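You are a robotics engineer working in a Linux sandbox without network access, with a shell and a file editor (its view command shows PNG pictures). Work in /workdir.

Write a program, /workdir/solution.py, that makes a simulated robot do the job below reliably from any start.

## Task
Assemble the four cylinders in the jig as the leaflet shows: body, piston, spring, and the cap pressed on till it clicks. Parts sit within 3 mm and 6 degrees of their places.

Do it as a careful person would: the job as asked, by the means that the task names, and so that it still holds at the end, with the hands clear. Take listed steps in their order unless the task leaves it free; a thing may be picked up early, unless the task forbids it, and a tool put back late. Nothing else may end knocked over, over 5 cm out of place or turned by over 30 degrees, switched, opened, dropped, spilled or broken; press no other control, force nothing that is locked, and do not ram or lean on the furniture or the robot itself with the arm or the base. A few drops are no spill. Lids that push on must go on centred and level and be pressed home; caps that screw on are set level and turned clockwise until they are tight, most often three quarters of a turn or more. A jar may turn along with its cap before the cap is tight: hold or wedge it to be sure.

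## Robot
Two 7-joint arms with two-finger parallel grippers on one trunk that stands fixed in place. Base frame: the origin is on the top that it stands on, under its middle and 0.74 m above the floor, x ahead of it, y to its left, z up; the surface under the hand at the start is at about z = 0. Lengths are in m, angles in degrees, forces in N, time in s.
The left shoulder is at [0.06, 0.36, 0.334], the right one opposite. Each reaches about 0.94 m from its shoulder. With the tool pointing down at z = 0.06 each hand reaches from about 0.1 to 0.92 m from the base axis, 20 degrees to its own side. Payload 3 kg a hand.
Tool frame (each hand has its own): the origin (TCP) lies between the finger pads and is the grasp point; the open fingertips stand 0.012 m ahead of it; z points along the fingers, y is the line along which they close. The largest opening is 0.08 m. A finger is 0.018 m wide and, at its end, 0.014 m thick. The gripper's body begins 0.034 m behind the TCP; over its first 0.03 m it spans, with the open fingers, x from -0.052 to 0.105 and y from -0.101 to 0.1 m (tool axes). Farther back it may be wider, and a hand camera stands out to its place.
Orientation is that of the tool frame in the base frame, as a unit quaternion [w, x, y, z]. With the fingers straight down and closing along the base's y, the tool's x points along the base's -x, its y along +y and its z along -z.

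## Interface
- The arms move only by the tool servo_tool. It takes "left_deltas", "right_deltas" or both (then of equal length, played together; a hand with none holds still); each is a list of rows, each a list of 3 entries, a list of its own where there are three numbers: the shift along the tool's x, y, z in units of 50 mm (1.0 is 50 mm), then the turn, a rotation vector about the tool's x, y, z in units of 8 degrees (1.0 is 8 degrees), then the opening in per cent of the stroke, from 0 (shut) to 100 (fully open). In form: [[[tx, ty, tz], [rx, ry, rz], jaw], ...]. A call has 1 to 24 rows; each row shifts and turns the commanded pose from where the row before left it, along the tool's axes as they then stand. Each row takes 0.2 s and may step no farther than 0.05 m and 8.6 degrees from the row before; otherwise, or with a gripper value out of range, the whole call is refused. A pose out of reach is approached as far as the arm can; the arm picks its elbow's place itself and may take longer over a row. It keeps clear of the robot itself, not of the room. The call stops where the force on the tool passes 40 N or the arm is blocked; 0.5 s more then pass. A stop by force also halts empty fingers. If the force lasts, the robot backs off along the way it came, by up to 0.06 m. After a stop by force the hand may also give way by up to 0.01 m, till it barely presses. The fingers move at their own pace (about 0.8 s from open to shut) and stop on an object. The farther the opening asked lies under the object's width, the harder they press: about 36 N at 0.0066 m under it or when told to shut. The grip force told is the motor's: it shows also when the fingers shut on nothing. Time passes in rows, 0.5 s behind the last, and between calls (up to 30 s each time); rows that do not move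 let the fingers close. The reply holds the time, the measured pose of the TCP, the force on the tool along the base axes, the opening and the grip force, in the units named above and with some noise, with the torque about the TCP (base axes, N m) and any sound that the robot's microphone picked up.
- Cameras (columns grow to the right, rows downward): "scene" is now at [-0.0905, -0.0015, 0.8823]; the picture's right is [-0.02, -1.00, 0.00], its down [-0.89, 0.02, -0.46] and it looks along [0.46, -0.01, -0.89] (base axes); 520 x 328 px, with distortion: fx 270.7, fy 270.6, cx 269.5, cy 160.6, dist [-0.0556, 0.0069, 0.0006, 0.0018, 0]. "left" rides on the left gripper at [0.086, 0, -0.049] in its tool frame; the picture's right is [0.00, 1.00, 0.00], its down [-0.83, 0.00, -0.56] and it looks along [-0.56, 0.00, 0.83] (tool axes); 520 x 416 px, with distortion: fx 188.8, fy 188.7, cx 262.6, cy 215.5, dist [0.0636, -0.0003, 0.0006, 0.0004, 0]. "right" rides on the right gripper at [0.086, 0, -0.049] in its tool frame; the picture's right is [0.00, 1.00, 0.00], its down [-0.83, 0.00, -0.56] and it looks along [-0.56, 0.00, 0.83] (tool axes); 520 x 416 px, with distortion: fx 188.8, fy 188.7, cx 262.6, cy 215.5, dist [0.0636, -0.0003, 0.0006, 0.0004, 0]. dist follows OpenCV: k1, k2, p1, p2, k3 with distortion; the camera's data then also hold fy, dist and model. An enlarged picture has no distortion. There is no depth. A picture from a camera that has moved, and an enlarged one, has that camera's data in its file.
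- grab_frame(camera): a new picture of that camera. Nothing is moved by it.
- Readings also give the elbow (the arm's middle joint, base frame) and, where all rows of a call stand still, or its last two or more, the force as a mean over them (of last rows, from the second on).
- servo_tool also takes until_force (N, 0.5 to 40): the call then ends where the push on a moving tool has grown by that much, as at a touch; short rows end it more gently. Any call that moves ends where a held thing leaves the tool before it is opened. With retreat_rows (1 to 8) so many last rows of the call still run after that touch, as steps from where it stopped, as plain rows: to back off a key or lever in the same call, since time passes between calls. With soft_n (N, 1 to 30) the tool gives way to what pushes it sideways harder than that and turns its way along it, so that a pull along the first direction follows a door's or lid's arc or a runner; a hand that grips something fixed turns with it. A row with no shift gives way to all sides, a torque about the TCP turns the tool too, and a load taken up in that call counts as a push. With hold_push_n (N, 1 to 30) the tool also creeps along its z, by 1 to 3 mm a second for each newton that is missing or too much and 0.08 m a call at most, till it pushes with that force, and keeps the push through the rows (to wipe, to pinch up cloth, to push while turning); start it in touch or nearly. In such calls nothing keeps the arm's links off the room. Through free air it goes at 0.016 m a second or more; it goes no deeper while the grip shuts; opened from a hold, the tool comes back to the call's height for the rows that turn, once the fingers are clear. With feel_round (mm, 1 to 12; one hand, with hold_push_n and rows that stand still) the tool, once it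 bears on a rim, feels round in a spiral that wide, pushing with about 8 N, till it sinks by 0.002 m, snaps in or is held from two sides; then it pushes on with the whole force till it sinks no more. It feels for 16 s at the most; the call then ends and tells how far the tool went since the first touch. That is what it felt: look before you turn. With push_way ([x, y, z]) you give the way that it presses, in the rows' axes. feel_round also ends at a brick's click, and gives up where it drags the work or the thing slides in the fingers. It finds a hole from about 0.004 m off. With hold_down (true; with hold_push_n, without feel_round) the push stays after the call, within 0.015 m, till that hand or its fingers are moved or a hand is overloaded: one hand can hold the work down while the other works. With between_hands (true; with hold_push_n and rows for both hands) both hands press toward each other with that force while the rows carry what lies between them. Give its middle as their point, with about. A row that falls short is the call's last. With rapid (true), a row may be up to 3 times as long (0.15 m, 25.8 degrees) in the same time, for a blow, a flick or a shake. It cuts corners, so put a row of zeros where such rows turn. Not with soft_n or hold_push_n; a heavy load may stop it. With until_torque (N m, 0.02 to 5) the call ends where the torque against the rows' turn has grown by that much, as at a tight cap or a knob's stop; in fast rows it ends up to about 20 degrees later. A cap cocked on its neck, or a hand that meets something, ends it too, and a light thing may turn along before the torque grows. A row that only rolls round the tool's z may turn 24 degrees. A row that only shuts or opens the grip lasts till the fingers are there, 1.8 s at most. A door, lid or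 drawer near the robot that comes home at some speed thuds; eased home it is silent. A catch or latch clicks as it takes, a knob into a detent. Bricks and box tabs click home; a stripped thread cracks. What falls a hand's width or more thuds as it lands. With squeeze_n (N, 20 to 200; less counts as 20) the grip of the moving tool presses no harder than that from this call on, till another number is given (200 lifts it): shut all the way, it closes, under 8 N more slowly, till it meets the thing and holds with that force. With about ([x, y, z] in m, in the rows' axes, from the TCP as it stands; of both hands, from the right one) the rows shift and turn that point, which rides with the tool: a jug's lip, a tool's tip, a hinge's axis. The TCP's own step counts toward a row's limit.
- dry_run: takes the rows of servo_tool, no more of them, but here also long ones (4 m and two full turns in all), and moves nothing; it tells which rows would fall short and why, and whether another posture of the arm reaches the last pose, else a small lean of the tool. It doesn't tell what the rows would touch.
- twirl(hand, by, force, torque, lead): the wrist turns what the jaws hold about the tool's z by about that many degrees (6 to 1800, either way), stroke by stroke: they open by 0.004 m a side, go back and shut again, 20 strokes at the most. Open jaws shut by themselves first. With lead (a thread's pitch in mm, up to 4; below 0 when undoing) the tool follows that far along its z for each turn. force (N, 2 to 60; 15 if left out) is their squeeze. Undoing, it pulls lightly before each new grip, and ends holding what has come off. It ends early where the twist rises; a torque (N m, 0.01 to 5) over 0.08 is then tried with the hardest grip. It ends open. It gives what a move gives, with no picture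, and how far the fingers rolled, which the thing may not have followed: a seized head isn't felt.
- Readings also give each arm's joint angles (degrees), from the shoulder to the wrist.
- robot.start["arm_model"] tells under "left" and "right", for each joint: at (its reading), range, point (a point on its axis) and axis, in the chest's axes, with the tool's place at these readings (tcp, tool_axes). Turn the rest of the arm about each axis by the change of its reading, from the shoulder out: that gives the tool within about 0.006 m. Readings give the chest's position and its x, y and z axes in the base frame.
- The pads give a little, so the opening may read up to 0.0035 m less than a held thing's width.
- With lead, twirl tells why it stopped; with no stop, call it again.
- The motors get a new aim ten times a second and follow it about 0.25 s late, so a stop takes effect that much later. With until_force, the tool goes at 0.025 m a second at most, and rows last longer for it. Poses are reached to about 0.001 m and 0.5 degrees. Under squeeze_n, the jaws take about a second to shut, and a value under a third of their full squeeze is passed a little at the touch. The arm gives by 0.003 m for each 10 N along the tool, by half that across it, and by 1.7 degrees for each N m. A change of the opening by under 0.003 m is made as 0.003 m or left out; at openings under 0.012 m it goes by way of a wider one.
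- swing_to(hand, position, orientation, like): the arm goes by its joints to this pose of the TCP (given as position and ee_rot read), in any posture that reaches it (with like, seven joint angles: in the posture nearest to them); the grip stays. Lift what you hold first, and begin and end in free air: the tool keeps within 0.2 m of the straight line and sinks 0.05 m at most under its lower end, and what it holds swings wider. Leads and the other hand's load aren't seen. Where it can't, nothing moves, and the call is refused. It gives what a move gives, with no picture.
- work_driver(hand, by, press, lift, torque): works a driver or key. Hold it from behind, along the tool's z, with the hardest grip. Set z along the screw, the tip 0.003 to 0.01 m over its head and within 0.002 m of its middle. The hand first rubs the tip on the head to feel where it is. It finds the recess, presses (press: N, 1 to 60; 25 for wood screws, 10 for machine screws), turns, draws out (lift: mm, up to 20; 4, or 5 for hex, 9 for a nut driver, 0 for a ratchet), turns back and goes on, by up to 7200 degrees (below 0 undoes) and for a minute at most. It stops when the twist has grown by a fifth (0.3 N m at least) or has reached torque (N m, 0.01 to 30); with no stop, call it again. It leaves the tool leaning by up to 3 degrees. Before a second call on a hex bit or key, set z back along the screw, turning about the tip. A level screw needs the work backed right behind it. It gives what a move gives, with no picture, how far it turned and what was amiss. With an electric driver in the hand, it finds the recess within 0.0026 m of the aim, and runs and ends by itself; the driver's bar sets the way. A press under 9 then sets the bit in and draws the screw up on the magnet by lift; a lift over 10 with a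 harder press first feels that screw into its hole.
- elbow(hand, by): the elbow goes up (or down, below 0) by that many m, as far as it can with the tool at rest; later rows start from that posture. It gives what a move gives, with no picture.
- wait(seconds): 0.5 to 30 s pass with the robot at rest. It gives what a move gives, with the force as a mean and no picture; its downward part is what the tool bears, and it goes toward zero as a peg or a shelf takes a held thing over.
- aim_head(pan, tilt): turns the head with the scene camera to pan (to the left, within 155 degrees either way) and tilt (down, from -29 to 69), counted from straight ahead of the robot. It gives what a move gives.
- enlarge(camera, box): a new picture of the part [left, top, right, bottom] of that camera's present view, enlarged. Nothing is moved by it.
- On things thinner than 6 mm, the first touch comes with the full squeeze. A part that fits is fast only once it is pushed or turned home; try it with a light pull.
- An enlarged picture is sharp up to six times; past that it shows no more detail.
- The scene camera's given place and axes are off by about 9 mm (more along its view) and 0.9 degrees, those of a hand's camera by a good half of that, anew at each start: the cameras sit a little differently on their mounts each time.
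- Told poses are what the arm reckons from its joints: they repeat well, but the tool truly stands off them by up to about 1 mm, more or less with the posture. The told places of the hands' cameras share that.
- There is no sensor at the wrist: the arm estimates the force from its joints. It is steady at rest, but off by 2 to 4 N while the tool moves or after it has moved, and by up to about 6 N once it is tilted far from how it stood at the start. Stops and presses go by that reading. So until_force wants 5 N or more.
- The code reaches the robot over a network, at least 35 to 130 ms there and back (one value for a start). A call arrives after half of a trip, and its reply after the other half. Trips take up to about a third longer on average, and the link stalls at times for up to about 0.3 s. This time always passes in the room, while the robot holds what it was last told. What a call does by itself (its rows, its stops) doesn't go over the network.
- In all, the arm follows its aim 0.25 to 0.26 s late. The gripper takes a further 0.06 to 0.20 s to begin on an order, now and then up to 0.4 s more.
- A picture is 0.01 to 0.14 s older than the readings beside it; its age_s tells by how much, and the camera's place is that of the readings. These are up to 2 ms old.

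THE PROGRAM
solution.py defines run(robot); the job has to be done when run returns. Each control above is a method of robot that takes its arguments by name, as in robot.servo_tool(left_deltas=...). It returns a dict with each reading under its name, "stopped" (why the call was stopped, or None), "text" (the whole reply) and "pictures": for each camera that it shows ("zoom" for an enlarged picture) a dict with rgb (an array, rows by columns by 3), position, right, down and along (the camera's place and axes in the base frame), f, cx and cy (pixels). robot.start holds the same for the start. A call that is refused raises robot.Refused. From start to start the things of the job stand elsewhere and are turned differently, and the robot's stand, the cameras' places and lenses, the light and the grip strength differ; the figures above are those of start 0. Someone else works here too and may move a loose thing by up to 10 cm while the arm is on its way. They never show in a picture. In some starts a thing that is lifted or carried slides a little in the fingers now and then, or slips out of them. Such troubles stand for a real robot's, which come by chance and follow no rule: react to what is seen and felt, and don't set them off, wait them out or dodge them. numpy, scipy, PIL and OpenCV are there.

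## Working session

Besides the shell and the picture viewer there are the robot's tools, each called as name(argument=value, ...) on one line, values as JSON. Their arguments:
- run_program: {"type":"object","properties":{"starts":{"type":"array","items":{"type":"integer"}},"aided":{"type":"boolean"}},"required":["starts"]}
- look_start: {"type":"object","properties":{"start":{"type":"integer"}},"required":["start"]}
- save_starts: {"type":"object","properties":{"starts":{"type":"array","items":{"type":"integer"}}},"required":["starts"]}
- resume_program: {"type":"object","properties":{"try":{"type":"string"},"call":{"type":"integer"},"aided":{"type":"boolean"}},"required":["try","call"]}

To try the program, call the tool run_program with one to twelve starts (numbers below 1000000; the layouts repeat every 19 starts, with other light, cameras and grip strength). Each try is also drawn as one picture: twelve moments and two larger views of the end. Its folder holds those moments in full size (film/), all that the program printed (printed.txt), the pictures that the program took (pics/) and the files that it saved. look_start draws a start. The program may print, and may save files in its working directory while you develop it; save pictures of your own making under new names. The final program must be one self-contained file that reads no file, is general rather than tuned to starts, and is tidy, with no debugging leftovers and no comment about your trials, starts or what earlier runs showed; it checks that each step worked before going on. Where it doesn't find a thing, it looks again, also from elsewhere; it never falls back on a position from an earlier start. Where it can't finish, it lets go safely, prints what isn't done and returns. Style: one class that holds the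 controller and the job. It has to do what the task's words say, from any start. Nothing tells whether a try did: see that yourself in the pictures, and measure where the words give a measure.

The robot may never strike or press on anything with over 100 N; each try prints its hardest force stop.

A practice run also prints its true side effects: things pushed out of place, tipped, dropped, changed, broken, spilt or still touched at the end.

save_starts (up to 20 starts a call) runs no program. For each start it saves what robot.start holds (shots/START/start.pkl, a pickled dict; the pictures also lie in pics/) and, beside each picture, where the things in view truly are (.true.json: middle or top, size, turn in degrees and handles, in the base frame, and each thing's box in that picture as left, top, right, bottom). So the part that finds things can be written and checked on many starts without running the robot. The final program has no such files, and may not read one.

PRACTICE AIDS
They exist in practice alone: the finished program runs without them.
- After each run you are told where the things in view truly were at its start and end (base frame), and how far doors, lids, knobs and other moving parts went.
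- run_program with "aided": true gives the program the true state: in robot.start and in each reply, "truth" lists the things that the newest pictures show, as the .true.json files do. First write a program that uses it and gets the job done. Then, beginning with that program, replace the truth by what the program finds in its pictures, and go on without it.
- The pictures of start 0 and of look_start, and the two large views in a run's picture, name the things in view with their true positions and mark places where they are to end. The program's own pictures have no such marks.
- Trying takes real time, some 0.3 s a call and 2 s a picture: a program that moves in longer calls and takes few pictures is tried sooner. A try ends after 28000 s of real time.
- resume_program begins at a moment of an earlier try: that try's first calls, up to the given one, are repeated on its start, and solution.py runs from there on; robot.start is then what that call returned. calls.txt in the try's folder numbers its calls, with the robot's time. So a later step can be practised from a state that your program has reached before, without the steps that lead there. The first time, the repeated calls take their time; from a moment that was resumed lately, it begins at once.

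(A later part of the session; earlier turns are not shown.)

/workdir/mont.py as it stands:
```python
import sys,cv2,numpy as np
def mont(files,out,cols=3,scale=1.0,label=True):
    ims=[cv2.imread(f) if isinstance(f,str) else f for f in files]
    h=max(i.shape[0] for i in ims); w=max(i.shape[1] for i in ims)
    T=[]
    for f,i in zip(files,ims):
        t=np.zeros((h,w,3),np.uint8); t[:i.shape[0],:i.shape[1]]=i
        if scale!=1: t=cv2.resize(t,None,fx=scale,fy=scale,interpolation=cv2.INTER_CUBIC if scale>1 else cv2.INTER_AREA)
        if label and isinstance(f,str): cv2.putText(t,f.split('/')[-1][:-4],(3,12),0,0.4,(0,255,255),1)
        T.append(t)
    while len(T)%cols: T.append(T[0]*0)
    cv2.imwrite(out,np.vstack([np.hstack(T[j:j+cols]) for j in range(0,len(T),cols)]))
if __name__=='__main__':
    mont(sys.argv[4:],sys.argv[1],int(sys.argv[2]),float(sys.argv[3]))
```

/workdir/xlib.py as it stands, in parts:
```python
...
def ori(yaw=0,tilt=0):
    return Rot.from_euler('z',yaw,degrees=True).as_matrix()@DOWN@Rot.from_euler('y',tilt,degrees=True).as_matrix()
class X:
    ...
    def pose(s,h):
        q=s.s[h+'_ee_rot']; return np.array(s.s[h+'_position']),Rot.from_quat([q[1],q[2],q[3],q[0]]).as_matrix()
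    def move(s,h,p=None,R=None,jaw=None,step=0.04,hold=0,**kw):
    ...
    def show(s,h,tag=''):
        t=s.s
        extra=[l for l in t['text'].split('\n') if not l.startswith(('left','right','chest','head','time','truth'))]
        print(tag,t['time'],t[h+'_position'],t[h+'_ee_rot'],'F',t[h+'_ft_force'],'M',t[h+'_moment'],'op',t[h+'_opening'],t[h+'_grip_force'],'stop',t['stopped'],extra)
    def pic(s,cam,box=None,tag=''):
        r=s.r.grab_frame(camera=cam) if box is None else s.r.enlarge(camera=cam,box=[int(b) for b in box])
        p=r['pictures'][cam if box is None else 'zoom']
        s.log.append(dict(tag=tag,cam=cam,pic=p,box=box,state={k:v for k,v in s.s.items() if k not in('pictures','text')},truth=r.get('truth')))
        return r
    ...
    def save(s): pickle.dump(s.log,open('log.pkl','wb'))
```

View /workdir/runs/005_start0/film.png

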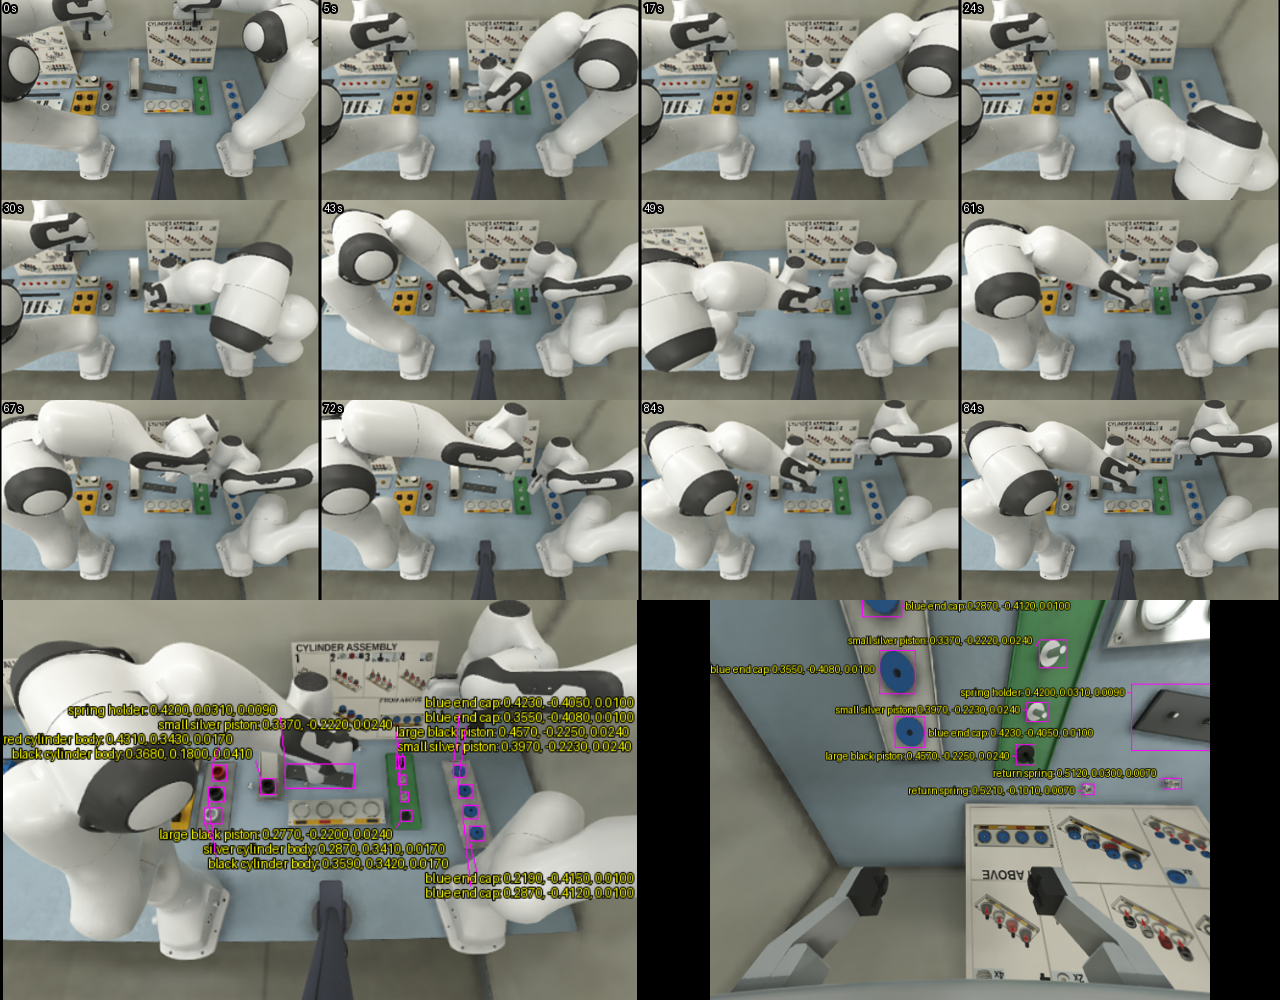

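```bash
cd /workdir; cat > kin.py <<'EOF'
import numpy as np, pickle
from scipy.spatial.transform import Rotation as Rot
from xlib import ori
class Kin:
    def __init__(s,start,h):
        m=start['arm_model'][h]; C=np.array(start['chest position'])
        s.q0=np.radians(m['at']); s.pt=np.array(m['point'])+C; s.ax=np.array(m['axis']); s.ax/=np.linalg.norm(s.ax,axis=1)[:,None]
        s.tcp=np.array(m['tcp'])+C; s.R=np.array(m['tool_axes']).T; s.rng=np.radians(m['range'])
    def fk(s,q):
        R=np.eye(3); t=np.zeros(3); P=[];A=[]
        for i in range(7):
            P.append(R@s.pt[i]+t); A.append(R@s.ax[i])
            Q=Rot.from_rotvec(A[-1]*(q[i]-s.q0[i])).as_matrix()
            R=Q@R; t=Q@(t-P[-1])+P[-1]
        return R@s.tcp+t,R@s.R,np.array(P),np.array(A)
    def ik(s,p,R,q):
        q=q.copy()
        for it in range(60):
            t,Rt,P,A=s.fk(q)
            e=np.r_[p-t,0.3*Rot.from_matrix(R@Rt.T).as_rotvec(),-0.02*q[2]]
            J=np.vstack([np.cross(A,t-P).T,0.3*A.T,[0,0,0.02,0,0,0,0]])
            d=np.linalg.solve(J.T@J+1e-5*np.eye(7),J.T@e); d*=min(1,0.3/max(1e-9,abs(d).max()))
            q=np.clip(q+d,s.rng[:,0],s.rng[:,1])
            if abs(d).max()<1e-4: break
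        return q,np.linalg.norm(e[:6])
if __name__=='__main__':
    np.set_printoptions(precision=3,suppress=True,linewidth=200)
    st=pickle.load(open('shots/0/start.pkl','rb')); k=Kin(st,'right')
    print(k.fk(np.zeros(7))); print(Kin(st,'left').fk(np.zeros(7)))
    for z in (0.015,0.06,0.12,0.25):
      for tilt in (0,):
        for r in (0.18,0.2,0.22,0.24,0.26,0.3,0.35,0.45,0.6,0.8,0.85,0.88):
            q,e=k.ik(np.array([0.06+r,-0.36,z]),ori(0,tilt),k.q0); P=k.fk(q)[2]
            print(z,tilt,r,np.degrees(q).round(),round(e,4),'elbow',P[3],'wrist',P[4])
EOF
python3 kin.py
```

```text
(array([-0.028, -0.36 ,  1.241]), array([[ 1., -0., -0.],
       [ 0.,  1., -0.],
       [ 0.,  0.,  1.]]), array([[ 0.06 , -0.36 ,  0.334],
       [ 0.06 , -0.36 ,  0.334],
       [ 0.06 , -0.36 ,  0.65 ],
       [ 0.143, -0.36 ,  0.65 ],
       [ 0.06 , -0.36 ,  1.034],
       [ 0.06 , -0.36 ,  1.034],
       [-0.028, -0.36 ,  1.141]]), array([[ 0.,  0.,  1.],
       [-0.,  1.,  0.],
       [ 0.,  0.,  1.],
       [-0.,  1.,  0.],
       [-0.,  0.,  1.],
       [-0.,  1.,  0.],
       [-0., -0.,  1.]]))
(array([-0.028,  0.36 ,  1.241]), array([[ 1., -0., -0.],
       [ 0.,  1.,  0.],
       [ 0., -0.,  1.]]), array([[ 0.06 ,  0.36 ,  0.334],
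       [ 0.06 ,  0.36 ,  0.334],
       [ 0.06 ,  0.36 ,  0.65 ],
       [ 0.143,  0.36 ,  0.65 ],
       [ 0.06 ,  0.36 ,  1.034],
       [ 0.06 ,  0.36 ,  1.034],
       [-0.028,  0.36 ,  1.141]]), array([[ 0.,  0., -1.],
       [-0.,  1.,  0.],
       [-0., -0., -1.],
       [-0.,  1., -0.],
       [ 0.,  0., -1.],
       [-0.,  1., -0.],
       [ 0., -0., -1.]]))
0.015 0 0.18 [ -0.   8.   0. 174.  -0. -18.  -0.] 0.1864 elbow [ 0.186 -0.36   0.635] wrist [ 0.255 -0.36   0.248]
0.015 0 0.2 [ -0.  12.   0. 174.  -0. -18.  -0.] 0.1334 elbow [ 0.209 -0.36   0.624] wrist [ 0.248 -0.36   0.234]
0.015 0 0.22 [ -0.  14.   0. 174.  -0. -16.  -0.] 0.0909 elbow [ 0.219 -0.36   0.619] wrist [ 0.244 -0.36   0.227]
0.015 0 0.24 [ -0.  15.   0. 174.  -0. -14.  -0.] 0.0523 elbow [ 0.224 -0.36   0.616] wrist [ 0.242 -0.36   0.224]
0.015 0 0.26 [ -0.  16.   0. 174.  -0. -11.  -0.] 0.0158 elbow [ 0.226 -0.36   0.615] wrist [ 0.241 -0.36   0.222]
0.015 0 0.3 [ -0.  17.  -0. 169.  -0.  -6.  -0.] 0.0 elbow [ 0.23  -0.36   0.613] wrist [ 0.272 -0.36   0.222]
0.015 0 0.35 [ -0.  19.  -0. 161.  -1.  -0.   1.] 0.0 elbow [ 0.24  -0.361  0.606] wrist [ 0.322 -0.361  0.222]
0.015 0 0.45 [ -0.  25.   0. 144.  -0.  11.  -0.] 0.0 elbow [ 0.27  -0.36   0.584] wrist [ 0.422 -0.36   0.222]
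0.015 0 0.6 [ -0.  39.   0. 114.  -0.  27.  -0.] 0.0 elbow [ 0.324 -0.36   0.526] wrist [ 0.572 -0.36   0.222]
0.015 0 0.8 [-0. 84.  0. 27. -0. 69. -0.] 0.0023 elbow [ 0.383 -0.36   0.284] wrist [ 0.771 -0.36   0.222]
0.015 0 0.85 [-0. 76.  0. 41. -0. 63. -0.] 0.0502 elbow [ 0.387 -0.36   0.33 ] wrist [ 0.766 -0.36   0.229]
0.015 0 0.88 [-0. 77.  0. 39. -0. 64. -0.] 0.0801 elbow [ 0.387 -0.36   0.327] wrist [ 0.768 -0.36   0.233]
0.06 0 0.18 [ -0. -99.   0. 174.  -0.  83.  -0.] 0.3468 elbow [-0.265 -0.36   0.366] wrist [ 0.085 -0.36   0.545]
0.06 0 0.2 [ -0. -99.   0. 174.  -0.  79.  -0.] 0.3649 elbow [-0.265 -0.36   0.366] wrist [ 0.085 -0.36   0.545]
0.06 0 0.22 [ -0. -13.   0. 174.  -0.   5.  -0.] 0.1714 elbow [ 0.07 -0.36  0.66] wrist [ 0.272 -0.36   0.323]
0.06 0 0.24 [ -0.  -5.   0. 174.  -0.   2.  -0.] 0.1107 elbow [ 0.115 -0.36   0.656] wrist [ 0.269 -0.36   0.295]
0.06 0 0.26 [ -0.  -1.   0. 174.  -0.   2.  -0.] 0.0627 elbow [ 0.138 -0.36   0.651] wrist [ 0.266 -0.36   0.28 ]
0.06 0 0.3 [ -0.   4.  -0. 172.  -0.   4.  -0.] 0.0 elbow [ 0.162 -0.36   0.644] wrist [ 0.272 -0.36   0.267]
0.06 0 0.35 [ -0.   8.  -0. 164.  -0.   8.  -0.] 0.0 elbow [ 0.185 -0.36   0.635] wrist [ 0.322 -0.36   0.267]
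0.06 0 0.45 [ -0.  17.   0. 146.  -0.  17.  -0.] 0.0 elbow [ 0.233 -0.36   0.611] wrist [ 0.422 -0.36   0.267]
0.06 0 0.6 [ -0.  33.   0. 116.  -0.  31.  -0.] 0.0 elbow [ 0.302 -0.36   0.553] wrist [ 0.572 -0.36   0.267]
0.06 0 0.8 [-0. 74. -0. 39. -0. 67. -0.] 0.0 elbow [ 0.387 -0.36   0.343] wrist [ 0.772 -0.36   0.267]
0.06 0 0.85 [-0. 74.  0. 39. -0. 67. -0.] 0.0456 elbow [ 0.387 -0.36   0.344] wrist [ 0.773 -0.36   0.271]
0.06 0 0.88 [-0. 74.  0. 38. -0. 68. -0.] 0.0757 elbow [ 0.387 -0.36   0.34 ] wrist [ 0.774 -0.36   0.273]
0.12 0 0.18 [ -0. -99.   0. 174.  -0.  84.  -0.] 0.2854 elbow [-0.265 -0.36   0.366] wrist [ 0.085 -0.36   0.545]
0.12 0 0.2 [ -0. -99.   0. 174.  -0.  80.  -0.] 0.3045 elbow [-0.265 -0.36   0.366] wrist [ 0.085 -0.36   0.545]
0.12 0 0.22 [ -0. -57.   0. 174.  -0.  43.  -0.] 0.2391 elbow [-0.161 -0.36   0.574] wrist [ 0.219 -0.36   0.475]
0.12 0 0.24 [ -0. -33.   0. 174.  -0.  27.  -0.] 0.1485 elbow [-0.045 -0.36   0.643] wrist [ 0.263 -0.36   0.399]
0.12 0 0.26 [ -0. -24.   0. 174.  -0.  22.  -0.] 0.0923 elbow [ 0.007 -0.36   0.656] wrist [ 0.27  -0.36   0.364]
0.12 0 0.3 [ -0. -14.   0. 174.  -0.  20.  -0.] 0.001 elbow [ 0.064 -0.36   0.66 ] wrist [ 0.273 -0.36   0.327]
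0.12 0 0.35 [ -0.  -6.  -0. 165.  -0.  21.  -0.] 0.0 elbow [ 0.108 -0.36   0.657] wrist [ 0.322 -0.36   0.327]
0.12 0 0.45 [ -0.   7.  -0. 147.  -0.  26.  -0.] 0.0 elbow [ 0.181 -0.36   0.637] wrist [ 0.422 -0.36   0.327]
0.12 0 0.6 [ -0.  26.   0. 116.  -0.  37.  -0.] 0.0 elbow [ 0.273 -0.36   0.582] wrist [ 0.572 -0.36   0.327]
0.12 0 0.8 [-0. 67.  0. 43. -0. 70. -0.] 0.0 elbow [ 0.383 -0.36   0.382] wrist [ 0.772 -0.36   0.327]
0.12 0 0.85 [-0. 71.  0. 36. -0. 73. -0.] 0.0438 elbow [ 0.386 -0.36   0.36 ] wrist [ 0.777 -0.36   0.327]
0.12 0 0.88 [-0. 71.  0. 35. -0. 73. -0.] 0.074 elbow [ 0.386 -0.36   0.356] wrist [ 0.778 -0.36   0.327]
0.25 0 0.18 [ -0. -86.   0. 174.  -0.  81.  -0.] 0.1147 elbow [-0.249 -0.36   0.438] wrist [ 0.131 -0.36   0.534]
0.25 0 0.2 [ -0. -75.   0. 174.  -0.  73.  -0.] 0.091 elbow [-0.225 -0.36   0.493] wrist [ 0.167 -0.36   0.517]
0.25 0 0.22 [ -0. -66.   0. 174.  -0.  66.  -0.] 0.0635 elbow [-0.195 -0.36   0.537] wrist [ 0.196 -0.36   0.497]
0.25 0 0.24 [ -0. -58.   0. 174.  -0.  61.  -0.] 0.0335 elbow [-0.165 -0.36   0.571] wrist [ 0.217 -0.36   0.477]
0.25 0 0.26 [ -0. -51.   0. 174.  -0.  57.  -0.] 0.0019 elbow [-0.136 -0.36   0.595] wrist [ 0.232 -0.36   0.458]
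0.25 0 0.3 [ -0. -40.  -0. 168.  -0.  52.  -0.] 0.0 elbow [-0.082 -0.36   0.628] wrist [ 0.272 -0.36   0.457]
0.25 0 0.35 [ -0. -29.  -0. 160.  -0.  48.  -0.] 0.0 elbow [-0.02 -0.36  0.65] wrist [ 0.322 -0.36   0.457]
0.25 0 0.45 [ -0. -10.  -0. 143.  -0.  47.  -0.] 0.0 elbow [ 0.085 -0.36   0.659] wrist [ 0.422 -0.36   0.457]
0.25 0 0.6 [ -0.  14.   0. 113.  -0.  53.  -0.] 0.0 elbow [ 0.215 -0.36   0.621] wrist [ 0.572 -0.36   0.457]
0.25 0 0.8 [-0. 68. -0. 22. -0. 90. -0.] 0.0094 elbow [ 0.384 -0.36   0.376] wrist [ 0.768 -0.36   0.456]
0.25 0 0.85 [-0. 63.  0. 33. -0. 84. -0.] 0.055 elbow [ 0.379 -0.36   0.405] wrist [ 0.769 -0.36   0.449]
0.25 0 0.88 [-0. 63.  0. 33. -0. 84.  0.] 0.0843 elbow [ 0.379 -0.36   0.403] wrist [ 0.77  -0.36   0.444]
```

```bash
cd /workdir; python3 -c "
import pickle,cv2
from mont import mont
L=pickle.load(open('runs/005_start0/log.pkl','rb'))
mont([l['pic']['rgb'][:,:,::-1] for l in L if l['tag'] in('fing','grip','chute')]+[L[0]['pic']['rgb'][:,:,::-1]],'v/a.png',3)
"
```

```text
(no output)
```

View /workdir/v/a.png

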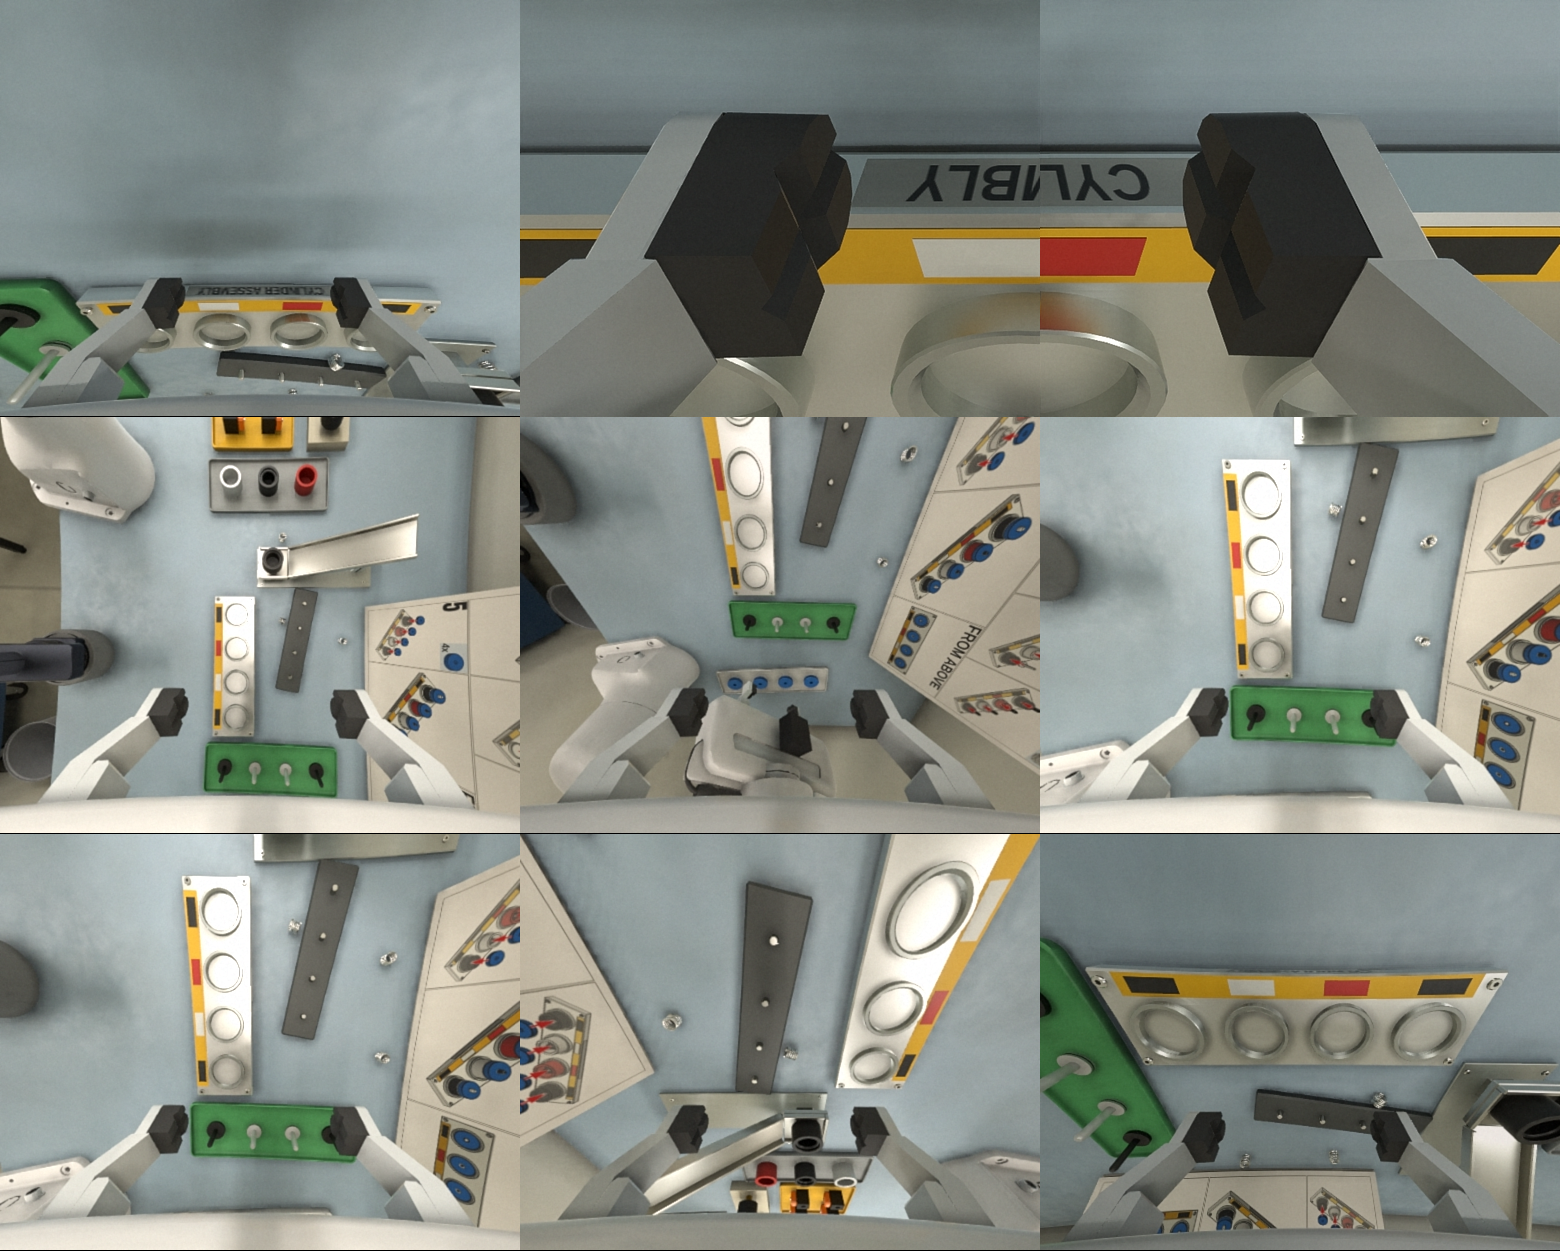

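```bash
cd /workdir; cat xlib.py > solution.py; cat >> solution.py <<'EOF'
def run(robot):
    x=X(robot)
    def sh(h):
        t=x.s; print(t['time'],t[h+'_position'],t[h+'_ee_rot'],t[h+'_joint angles'],t[h+'_elbow'],t['stopped'],[l for l in t['text'].split('\n') if 'leant' in l or 'hardest' in l or 'short' in l])
    x.move('right',[0.5,-0.36,0.35]); sh('right')
    x.s=robot.swing_to(hand='right',position=[0.40,-0.36,0.6],orientation=[0,0,1,0],like=[0,-30,0,110,0,100,0]); sh('right'); print(x.s['text'][-300:])
    x.move('left',[0.4,0.1,0.25]); sh('left')
    a=np.radians(-50)
    x.move('left',[0.06+0.36*np.cos(a),0.36+0.36*np.sin(a),0.12],ori(-50)); sh('left')
    print(robot.dry_run(left_deltas=[[[0.6,0,0],[0,0,0],100]]*7)['text'])
    for r in (0.32,0.28,0.25,0.22,0.2,0.18,0.16):
        x.move('left',[0.06+r*np.cos(a),0.36+r*np.sin(a),0.08],ori(-50),step=0.02); sh('left')
    for z in (0.05,0.02,0.08,0.14):
        x.move('left',[0.06+r*np.cos(a),0.36+r*np.sin(a),z],ori(-50),step=0.02); sh('left')
    x.pic('scene')
    x.move('left',[0.3,0.0,0.12],ori(0)); sh('left')
    x.move('left',[0.3,0.0,0.12],ori(0),hold=10); sh('left')
    x.move('left',[0.22,-0.3,0.12],ori(0)); sh('left')
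    x.move('left',[0.219,-0.415,0.1],ori(-20)); sh('left');x.pic('scene');x.pic('left')
    print(robot.dry_run(left_deltas=[[[0,0,0.4],[0,0,0],100]]*4)['text'])
    x.move('left',[0.219,-0.415,0.04],ori(-20)); sh('left');x.pic('scene');x.pic('right')
    x.move('left',[0.219,-0.415,0.1],ori(-20))
    x.move('left',[0.3,-0.0,0.2],ori(0)); sh('left')
    x.move('left',jaw=15,hold=5); x.show('left'); x.pic('left',[220,260,305,335])
    x.move('left',jaw=0,hold=5); x.show('left'); x.pic('left',[220,260,305,335])
    x.save()
EOF
```

```text
(no output)
```

run_program(starts=[0])

```text
start 0: the program ran to its end; ended at 36 s after 33 calls; force stops 0; side effects: none; picture: runs/006_start0/film.png
truly, at the start (base frame, m): black cylinder body middle [0.368, 0.18, 0.041], turned -90.0 degrees; small silver piston middle [0.397, -0.223, 0.024], turned -91.0 degrees; return spring middle [0.39, 0.07, 0.007], turned 67.0 degrees; red cylinder body middle [0.431, 0.343, 0.017], turned -89.0 degrees; large black piston middle [0.277, -0.22, 0.024], turned -91.0 degrees; return spring middle [0.521, -0.101, 0.007], turned -16.0 degrees; silver cylinder body middle [0.287, 0.341, 0.017], turned -89.0 degrees; large black piston middle [0.457, -0.225, 0.024], turned -91.0 degrees; return spring middle [0.389, 0.241, 0.007], turned -171.0 degrees; black cylinder body middle [0.359, 0.342, 0.017], turned -89.0 degrees; small silver piston middle [0.337, -0.222, 0.024], turned -91.0 degrees; return spring middle [0.512, 0.03, 0.007], turned 144.0 degrees; blue end cap middle [0.219, -0.415, 0.01], turned -87.0 degrees; blue end cap middle [0.287, -0.412, 0.01], turned -87.0 degrees; blue end cap middle [0.355, -0.408, 0.01], turned -87.0 degrees; blue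 end cap middle [0.423, -0.405, 0.01], turned -87.0 degrees
truly, at the end (base frame, m): black cylinder body middle [0.368, 0.18, 0.041], turned -90.0 degrees; small silver piston middle [0.397, -0.223, 0.024], turned -91.0 degrees; return spring middle [0.39, 0.07, 0.007], turned 67.0 degrees; red cylinder body middle [0.431, 0.343, 0.017], turned -89.0 degrees; large black piston middle [0.277, -0.22, 0.024], turned -91.0 degrees; return spring middle [0.521, -0.101, 0.007], turned -16.0 degrees; silver cylinder body middle [0.287, 0.341, 0.017], turned -89.0 degrees; large black piston middle [0.457, -0.225, 0.024], turned -91.0 degrees; return spring middle [0.389, 0.241, 0.007], turned -171.0 degrees; black cylinder body middle [0.359, 0.342, 0.017], turned -89.0 degrees; small silver piston middle [0.337, -0.222, 0.024], turned -91.0 degrees; return spring middle [0.512, 0.03, 0.007], turned 144.0 degrees; blue end cap middle [0.219, -0.415, 0.01], turned -87.0 degrees; blue end cap middle [0.287, -0.412, 0.01], turned -87.0 degrees; blue end cap middle [0.355, -0.408, 0.01], turned -87.0 degrees; blue end cap middle [0.423, -0.405, 0.01], turned -87.0 degrees
oached as far as the arm can: row 1 (row 1: joint 4 at its end (1 is at the shoulder); short by 0.017 m and 0.0 degrees)']
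16.6 [0.2191, 0.1707, 0.0759] [-0.003, 0.423, 0.906, 0.003] [-11.3, -52.3, 95.8, 173.7, 90.3, 52.1, -53.1] [-0.1741, 0.2291, 0.521] None ['left hand out of reach, approached as far as the arm can: row 1 (row 1: joint 4 at its end (1 is at the shoulder); short by 0.016 m and 0.0 degrees)']
17.3 [0.219, 0.1707, 0.0759] [-0.003, 0.423, 0.906, 0.003] [-11.3, -52.3, 95.8, 173.7, 90.3, 52.1, -53.1] [-0.1741, 0.2291, 0.521] None ['left hand out of reach, approached as far as the arm can: row 1 (row 1: joint 4 at its end (1 is at the shoulder); short by 0.017 m and 0.0 degrees)']
18.1 [0.219, 0.1707, 0.0759] [-0.003, 0.423, 0.906, 0.003] [-11.3, -52.3, 95.8, 173.7, 90.3, 52.1, -53.1] [-0.1741, 0.2291, 0.521] None ['left hand out of reach, approached as far as the arm can: row 1 (row 1: joint 4 at its end (1 is at the shoulder); short by 0.018 m and 0.0 degrees)']
20.3 [0.2991, -0.0002, 0.1195] [0.001, 0.001, 1.0, 0.002] [-35.1, -50.8, 98.1, 144.2, 69.7, 54.8, 10.0] [-0.0989, 0.1479, 0.525] None []
23.1 [0.2992, 0.0, 0.1194] [0.001, 0.002, 1.0, 0.002] [-35.1, -50.9, 98.1, 144.3, 69.7, 54.8, 9.9] [-0.1001, 0.1479, 0.5238] None []
27.0 [0.2406, -0.2249, 0.1215] [-0.004, 0.002, 1.0, 0.0] [-85.4, -29.8, 157.4, 113.1, 17.7, 40.6, 60.9] [0.0738, 0.135, 0.5699] None ['left hand out of reach, approached as far as the arm can: row 7 (row 7: the arm would meet the other arm; short by 0.039 m and 0.0 degrees)']
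27.7 [0.2406, -0.2248, 0.1215] [-0.004, 0.002, 1.0, -0.001] [-85.4, -29.8, 157.4, 113.2, 17.8, 40.4, 60.8] [0.0739, 0.135, 0.571] None ['left hand out of reach, approached as far as the arm can: row 1 (row 1: the arm would meet the other arm; short by 0.038 m and 4.0 degrees)']
every row is in reach
28.6 [0.2407, -0.2248, 0.1215] [-0.004, 0.002, 1.0, -0.001] [-85.4, -29.8, 157.4, 113.1, 17.8, 40.4, 60.8] [0.0739, 0.135, 0.571] None ['left hand out of reach, approached as far as the arm can: row 1 (row 1: the arm would meet the other arm; short by 0.035 m and 3.0 degrees)']
31.5 [0.2985, 0.0003, 0.1996] [0.0, -0.003, 1.0, -0.002] [-75.4, 11.1, 130.6, 149.1, -13.3, 38.8, 66.4] [0.123, 0.352, 0.6541] None []
 33.8 [0.2986, 0.0001, 0.1995] [0.004, -0.003, 1.0, 0.0] F [0.4, -1.0, 0.7] M [0.07, 0.0, -0.08] op 0.0122 0.0 stop None []
 35.9 [0.2986, 0.0001, 0.1995] [0.004, -0.003, 1.0, 0.0] F [0.4, -1.0, 0.7] M [0.07, 0.02, -0.09] op 0.0 25.9 stop None []
```

```bash
cd /workdir; cut -c1-420 runs/006_start0/printed.txt | head -24; f=($(ls runs/006_start0/pics/*.png | tail -n +4)); python3 mont.py v/a.png 3 1 ${f[@]}
```

```text
2.0 [0.4996, -0.3603, 0.3503] [0.002, -0.001, 1.0, 0.002] [4.0, -19.6, -3.8, 136.8, -1.3, 62.6, 0.9] [0.032, -0.3681, 0.659] None []
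3.6 [0.4001, -0.3599, 0.6003] [0.002, 0.0, 1.0, 0.0] [0.2, -33.5, -0.1, 110.9, -0.1, 102.3, 0.1] [-0.0459, -0.3609, 0.6429] None []
1, 0.19, -0.14]
right_opening: 0.08
right_grip_force: 0.1
right_joint angles: [0.2, -33.5, -0.1, 110.9, -0.1, 102.3, 0.1]
right_elbow: [-0.0459, -0.3609, 0.6429]
chest position: [-0.0, 0.0001, 0.3337]
chest axes: [[1.0, -0.0001, 0.0], [0.0001, 1.0, 0.0], [0.0, 0.0, 1.0]]
head pan, tilt: [-1.2, 62.6]
5.8 [0.399, 0.1001, 0.249] [0.001, -0.001, 1.0, 0.001] [14.4, -15.1, 23.3, 147.4, 7.9, 46.9, 31.6] [0.043, 0.3309, 0.6592] None []
7.8 [0.2916, 0.0844, 0.1208] [0.0, 0.426, 0.905, -0.001] [25.8, -5.3, 25.7, 163.5, 6.5, 21.4, -5.0] [0.0848, 0.308, 0.6562] None []
left hand would fall short: row 4, 5, 6, 7 (row 4: joint 4 at its end (1 is at the shoulder); short by 0.019 m and 0.0 degrees; no clear posture reaches the last pose from here; it does with the tool turned by [12.0, 10.0, 0.0] degrees about the base axes)
9.0 [0.2654, 0.1149, 0.0803] [0.0, 0.42, 0.907, -0.001] [24.4, -0.1, 25.9, 169.8, 0.9, 10.4, -0.4] [0.112, 0.297, 0.6501] None []
10.9 [0.24, 0.1455, 0.0794] [-0.001, 0.42, 0.907, -0.002] [-12.6, -10.0, 77.8, 173.3, 49.0, 13.3, -32.8] [0.0409, 0.2732, 0.6478] None []
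12.0 [0.2217, 0.168, 0.0804] [0.002, 0.423, 0.906, 0.004] [-11.2, -44.7, 92.8, 173.7, 86.1, 44.4, -52.0] [-0.1452, 0.235, 0.5559] None []
12.8 [0.2206, 0.1688, 0.0799] [0.001, 0.423, 0.906, 0.005] [-10.1, -54.4, 95.0, 173.7, 90.0, 53.6, -52.3] [-0.1821, 0.233, 0.512] None ['left hand out of reach, approached as far as the arm can: row 1 (row 1: joint 4 at its end (1 is at the shoulder); short by 0.015 m and 0.0 degrees)']
13.6 [0.2206, 0.1688, 0.08] [0.001, 0.423, 0.906, 0.004] [-10.2, -54.3, 95.0, 173.7, 90.0, 53.6, -52.3] [-0.1819, 0.2329, 0.513] None ['left hand out of reach, approached as far as the arm can: row 1 (row 1: joint 4 at its end (1 is at the shoulder); short by 0.016 m and 0.0 degrees)']
14.3 [0.2206, 0.1696, 0.079] [-0.003, 0.423, 0.906, 0.002] [-10.9, -54.1, 95.1, 173.6, 89.9, 53.9, -52.8] [-0.18, 0.2301, 0.5141] None ['left hand out of reach, approached as far as the arm can: row 1 (row 1: joint 4 at its end (1 is at the shoulder); short by 0.017 m and 0.0 degrees)']
15.1 [0.2198, 0.1698, 0.0787] [-0.003, 0.423, 0.906, 0.003] [-10.5, -54.0, 95.0, 173.8, 89.9, 53.8, -52.6] [-0.1809, 0.232, 0.5141] None ['left hand out of reach, approached as far as the arm can: row 1 (row 1: joint 4 at its end (1 is at the shoulder); short by 0.017 m and 0.0 degrees)']
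15.8 [0.2193, 0.1698, 0.0777] [-0.003, 0.423, 0.906, 0.002] [-10.8, -52.5, 95.1, 173.7, 89.7, 52.3, -52.7] [-0.1751, 0.231, 0.5211] None ['left hand out of reach, approached as far as the arm can: row 1 (row 1: joint 4 at its end (1 is at the shoulder); short by 0.017 m and 0.0 degrees)']
16.6 [0.2191, 0.1707, 0.0759] [-0.003, 0.423, 0.906, 0.003] [-11.3, -52.3, 95.8, 173.7, 90.3, 52.1, -53.1] [-0.1741, 0.2291, 0.521] None ['left hand out of reach, approached as far as the arm can: row 1 (row 1: joint 4 at its end (1 is at the shoulder); short by 0.016 m and 0.0 degrees)']
17.3 [0.219, 0.1707, 0.0759] [-0.003, 0.423, 0.906, 0.003] [-11.3, -52.3, 95.8, 173.7, 90.3, 52.1, -53.1] [-0.1741, 0.2291, 0.521] None ['left hand out of reach, approached as far as the arm can: row 1 (row 1: joint 4 at its end (1 is at the shoulder); short by 0.017 m and 0.0 degrees)']
18.1 [0.219, 0.1707, 0.0759] [-0.003, 0.423, 0.906, 0.003] [-11.3, -52.3, 95.8, 173.7, 90.3, 52.1, -53.1] [-0.1741, 0.2291, 0.521] None ['left hand out of reach, approached as far as the arm can: row 1 (row 1: joint 4 at its end (1 is at the shoulder); short by 0.018 m and 0.0 degrees)']
```

View /workdir/v/a.png

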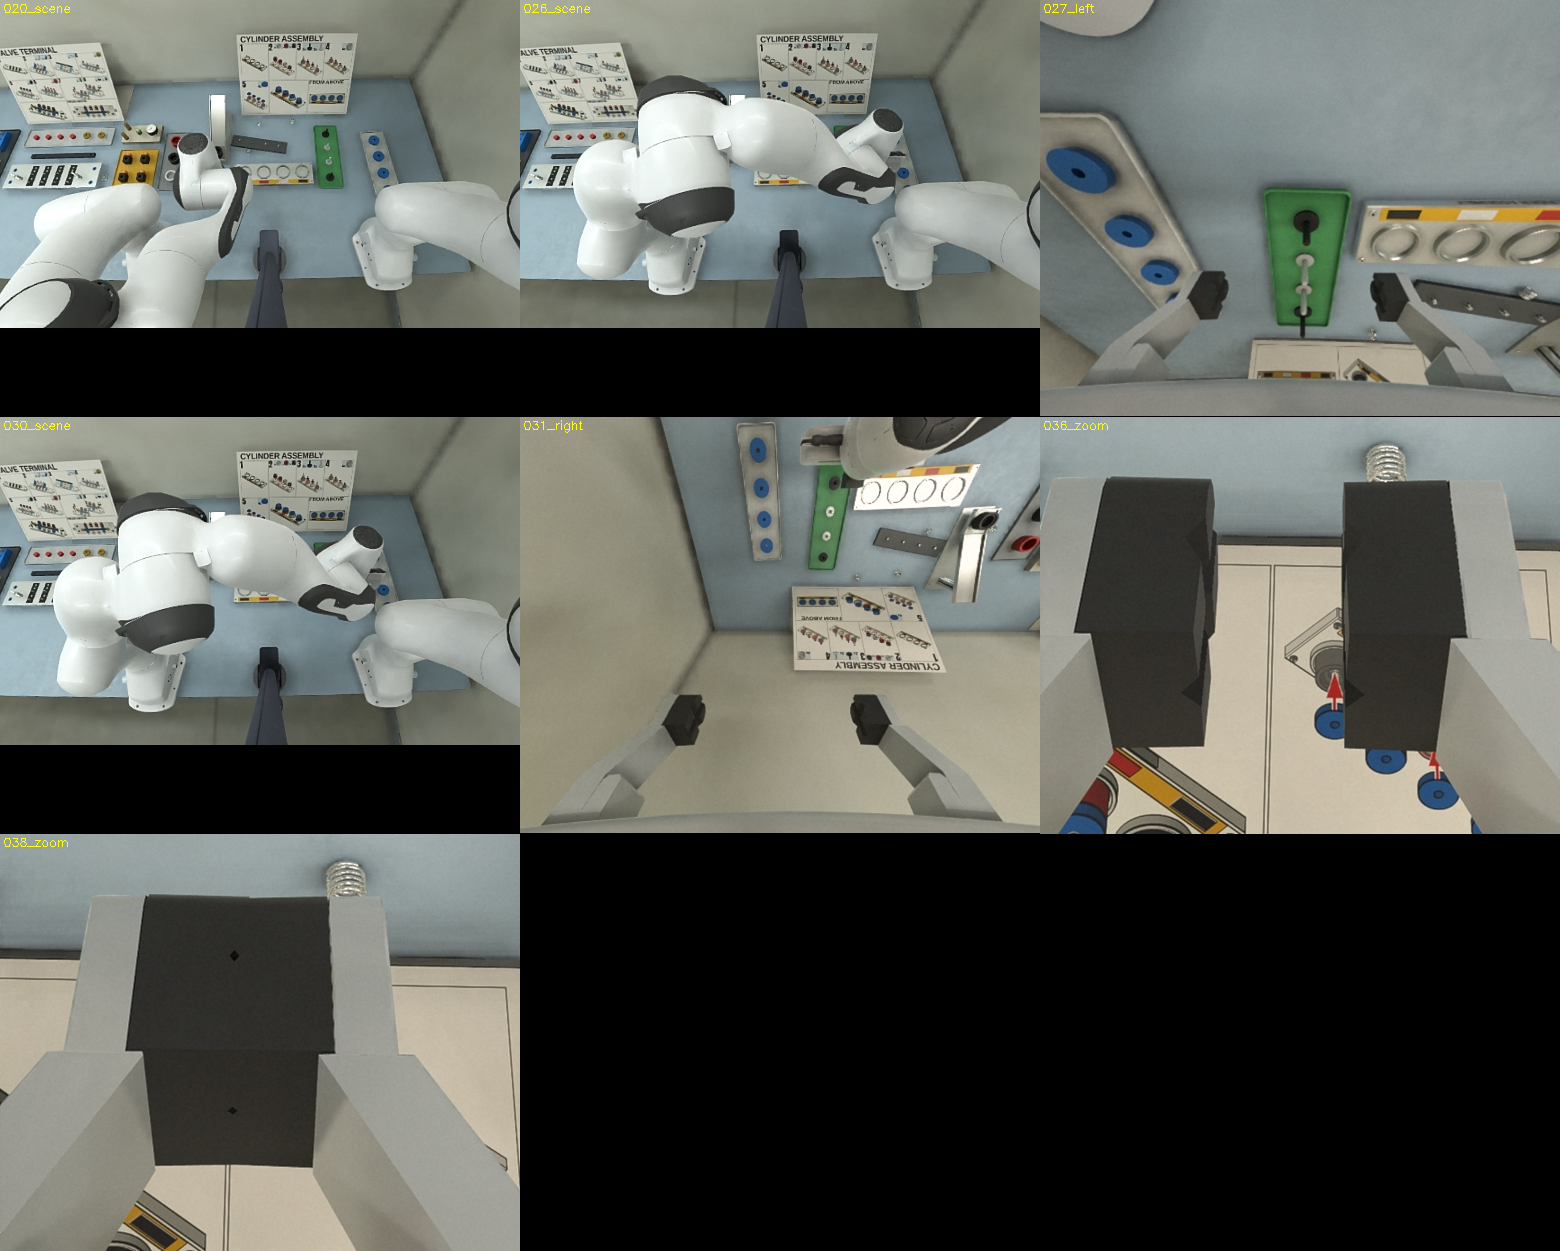

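```bash
cd /workdir; cat xlib.py > solution.py; cat >> solution.py <<'EOF'
def run(robot):
    x=X(robot)
    def dry(h,p,R):
        p0,R0=x.pose(h)
        rv=Rot.from_matrix(R0.T@R).as_rotvec()
        mid=np.array([p[0],p[1],p[2]])
        t=robot.dry_run(**{h+'_deltas':[[[0,0,0],(np.degrees(rv)/8).tolist(),100],[(R.T@(np.array(p)-p0)/0.05).tolist(),[0,0,0],100]]})['text']
        return t
    x.move('left',[0.45,0.45,0.3])
    x.move('right',[0.45,-0.25,0.15])
    for az in (35,):
      for r in (0.15,0.18,0.22):
        for z in (0.016,0.06):
          for yaw,tilt in [(0,0),(180,0),(180,15),(0,-30),(90,0),(135,0),(-135,0),(0,-45)]:
            a=np.radians(az)
            print('R',az,r,z,yaw,tilt,dry('right',[0.06+r*np.cos(a),-0.36+r*np.sin(a),z],ori(az+yaw,tilt)).replace('right hand would fall short: ','').replace('(1 is at the shoulder)',''))
    x.move('right',[0.5,-0.36,0.35])
    x.s=robot.swing_to(hand='right',position=[0.40,-0.36,0.6],orientation=[0,0,1,0],like=[0,-30,0,110,0,100,0])
    x.move('left',[0.4,0.1,0.25]);x.move('left',[0.35,-0.2,0.12])
    for az,r in ((35,0.15),(35,0.18),(35,0.21),(-18,0.168),(-18,0.21)):
        for z in (0.016,):
          for yaw,tilt in [(0,0),(180,0),(180,15),(0,-30),(90,0),(-135,0),(0,-45)]:
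            a=np.radians(az)
            print('L',az,r,z,yaw,tilt,dry('left',[0.06+r*np.cos(a),-0.36+r*np.sin(a),z],ori(az+yaw,tilt)).replace('left hand would fall short: ','').replace('(1 is at the shoulder)',''))
EOF
python3 -c "
from xlib import *
print(ori(0,-30)[:,0], ori(0,-30)[:,2])"
```

```text
[-0.8660254  0.        -0.5      ] [ 0.5        0.        -0.8660254]
```

run_program(starts=[0], aided=true)

```text
start 0: the program ran to its end; ended at 16 s after 89 calls; force stops 0; side effects: none; picture: runs/007_start0/film.png
truly, at the start (base frame, m): black cylinder body middle [0.368, 0.18, 0.041], turned -90.0 degrees; small silver piston middle [0.397, -0.223, 0.024], turned -91.0 degrees; return spring middle [0.39, 0.07, 0.007], turned 67.0 degrees; red cylinder body middle [0.431, 0.343, 0.017], turned -89.0 degrees; large black piston middle [0.277, -0.22, 0.024], turned -91.0 degrees; return spring middle [0.521, -0.101, 0.007], turned -16.0 degrees; silver cylinder body middle [0.287, 0.341, 0.017], turned -89.0 degrees; large black piston middle [0.457, -0.225, 0.024], turned -91.0 degrees; return spring middle [0.389, 0.241, 0.007], turned -171.0 degrees; black cylinder body middle [0.359, 0.342, 0.017], turned -89.0 degrees; small silver piston middle [0.337, -0.222, 0.024], turned -91.0 degrees; return spring middle [0.512, 0.03, 0.007], turned 144.0 degrees; blue end cap middle [0.219, -0.415, 0.01], turned -87.0 degrees; blue end cap middle [0.287, -0.412, 0.01], turned -87.0 degrees; blue end cap middle [0.355, -0.408, 0.01], turned -87.0 degrees; blue end cap middle [0.423, -0.405, 0.01], turned -87.0 degrees
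truly, at the end (base frame, m): black cylinder body middle [0.368, 0.18, 0.041], turned -90.0 degrees; small silver piston middle [0.397, -0.223, 0.024], turned -91.0 degrees; return spring middle [0.39, 0.07, 0.007], turned 67.0 degrees; red cylinder body middle [0.431, 0.343, 0.017], turned -89.0 degrees; large black piston middle [0.277, -0.22, 0.024], turned -91.0 degrees; return spring middle [0.521, -0.101, 0.007], turned -16.0 degrees; silver cylinder body middle [0.287, 0.341, 0.017], turned -89.0 degrees; large black piston middle [0.457, -0.225, 0.024], turned -91.0 degrees; return spring middle [0.389, 0.241, 0.007], turned -171.0 degrees; black cylinder body middle [0.359, 0.342, 0.017], turned -89.0 degrees; small silver piston middle [0.337, -0.222, 0.024], turned -91.0 degrees; return spring middle [0.512, 0.03, 0.007], turned 144.0 degrees; blue end cap middle [0.219, -0.415, 0.01], turned -87.0 degrees; blue end cap middle [0.287, -0.412, 0.01], turned -87.0 degrees; blue end cap middle [0.355, -0.408, 0.01], turned -87.0 degrees; blue end cap middle [0.423, -0.405, 0.01], turned -87.0 degrees
0 m and 73.0 degrees; no clear posture reaches the last pose from here; it does with the tool turned by [-29.0, 9.0, 0.0] degrees about the base axes)
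L -18 0.168 0.016 180 15 row 1, 2 (row 1: the arm would meet the robot's body; short by 0.0 m and 67.0 degrees; no clear posture reaches the last pose from here; it does with the tool turned by [-13.0, 27.0, -6.0] degrees about the base axes)
L -18 0.168 0.016 0 -30 row 2 (row 2: the arm would meet the robot's body; short by 0.107 m and 0.0 degrees; no clear posture reaches the last pose from here)
L -18 0.168 0.016 90 0 row 2 (row 2: the arm would meet the other arm; short by 0.166 m and 0.0 degrees; no clear posture reaches the last pose from here)
L -18 0.168 0.016 -135 0 row 2 (row 2: the arm would meet the other arm; short by 0.018 m and 0.0 degrees; no clear posture reaches the last pose from here; it does with the tool turned by [-29.0, 9.0, 0.0] degrees about the base axes)
L -18 0.168 0.016 0 -45 row 2 (row 2: the arm would meet the robot's body; short by 0.128 m and 0.0 degrees; no clear posture reaches the last pose from here)
L -18 0.21 0.016 0 0 row 2 (row 2: the arm is stretched; short by 0.014 m and 0.0 degrees; no clear posture reaches the last pose from here; it does with the tool turned by [-29.0, 9.0, 0.0] degrees about the base axes)
L -18 0.21 0.016 180 0 row 1, 2 (row 1: the arm would meet the robot's body; short by 0.0 m and 73.0 degrees; no clear posture reaches the last pose from here; it does with the tool turned by [-27.0, -14.0, 0.0] degrees about the base axes)
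L -18 0.21 0.016 180 15 row 1, 2 (row 1: the arm would meet the robot's body; short by 0.0 m and 67.0 degrees; no clear posture reaches the last pose from here; it does with the tool turned by [-28.0, 9.0, -8.0] degrees about the base axes)
L -18 0.21 0.016 0 -30 row 2 (row 2: the arm would meet the robot's body; short by 0.076 m and 0.0 degrees; no clear posture reaches the last pose from here)
L -18 0.21 0.016 90 0 row 2 (row 2: the arm would meet the other arm; short by 0.148 m and 0.0 degrees; no clear posture reaches the last pose from here)
L -18 0.21 0.016 -135 0 row 2 (row 2: the arm is stretched; short by 0.014 m and 0.0 degrees; no clear posture reaches the last pose from here; it does with the tool turned by [-27.0, -14.0, 0.0] degrees about the base axes)
L -18 0.21 0.016 0 -45 row 2 (row 2: the arm would meet the robot's body; short by 0.107 m and 0.0 degrees; no clear posture reaches the last pose from here)
```

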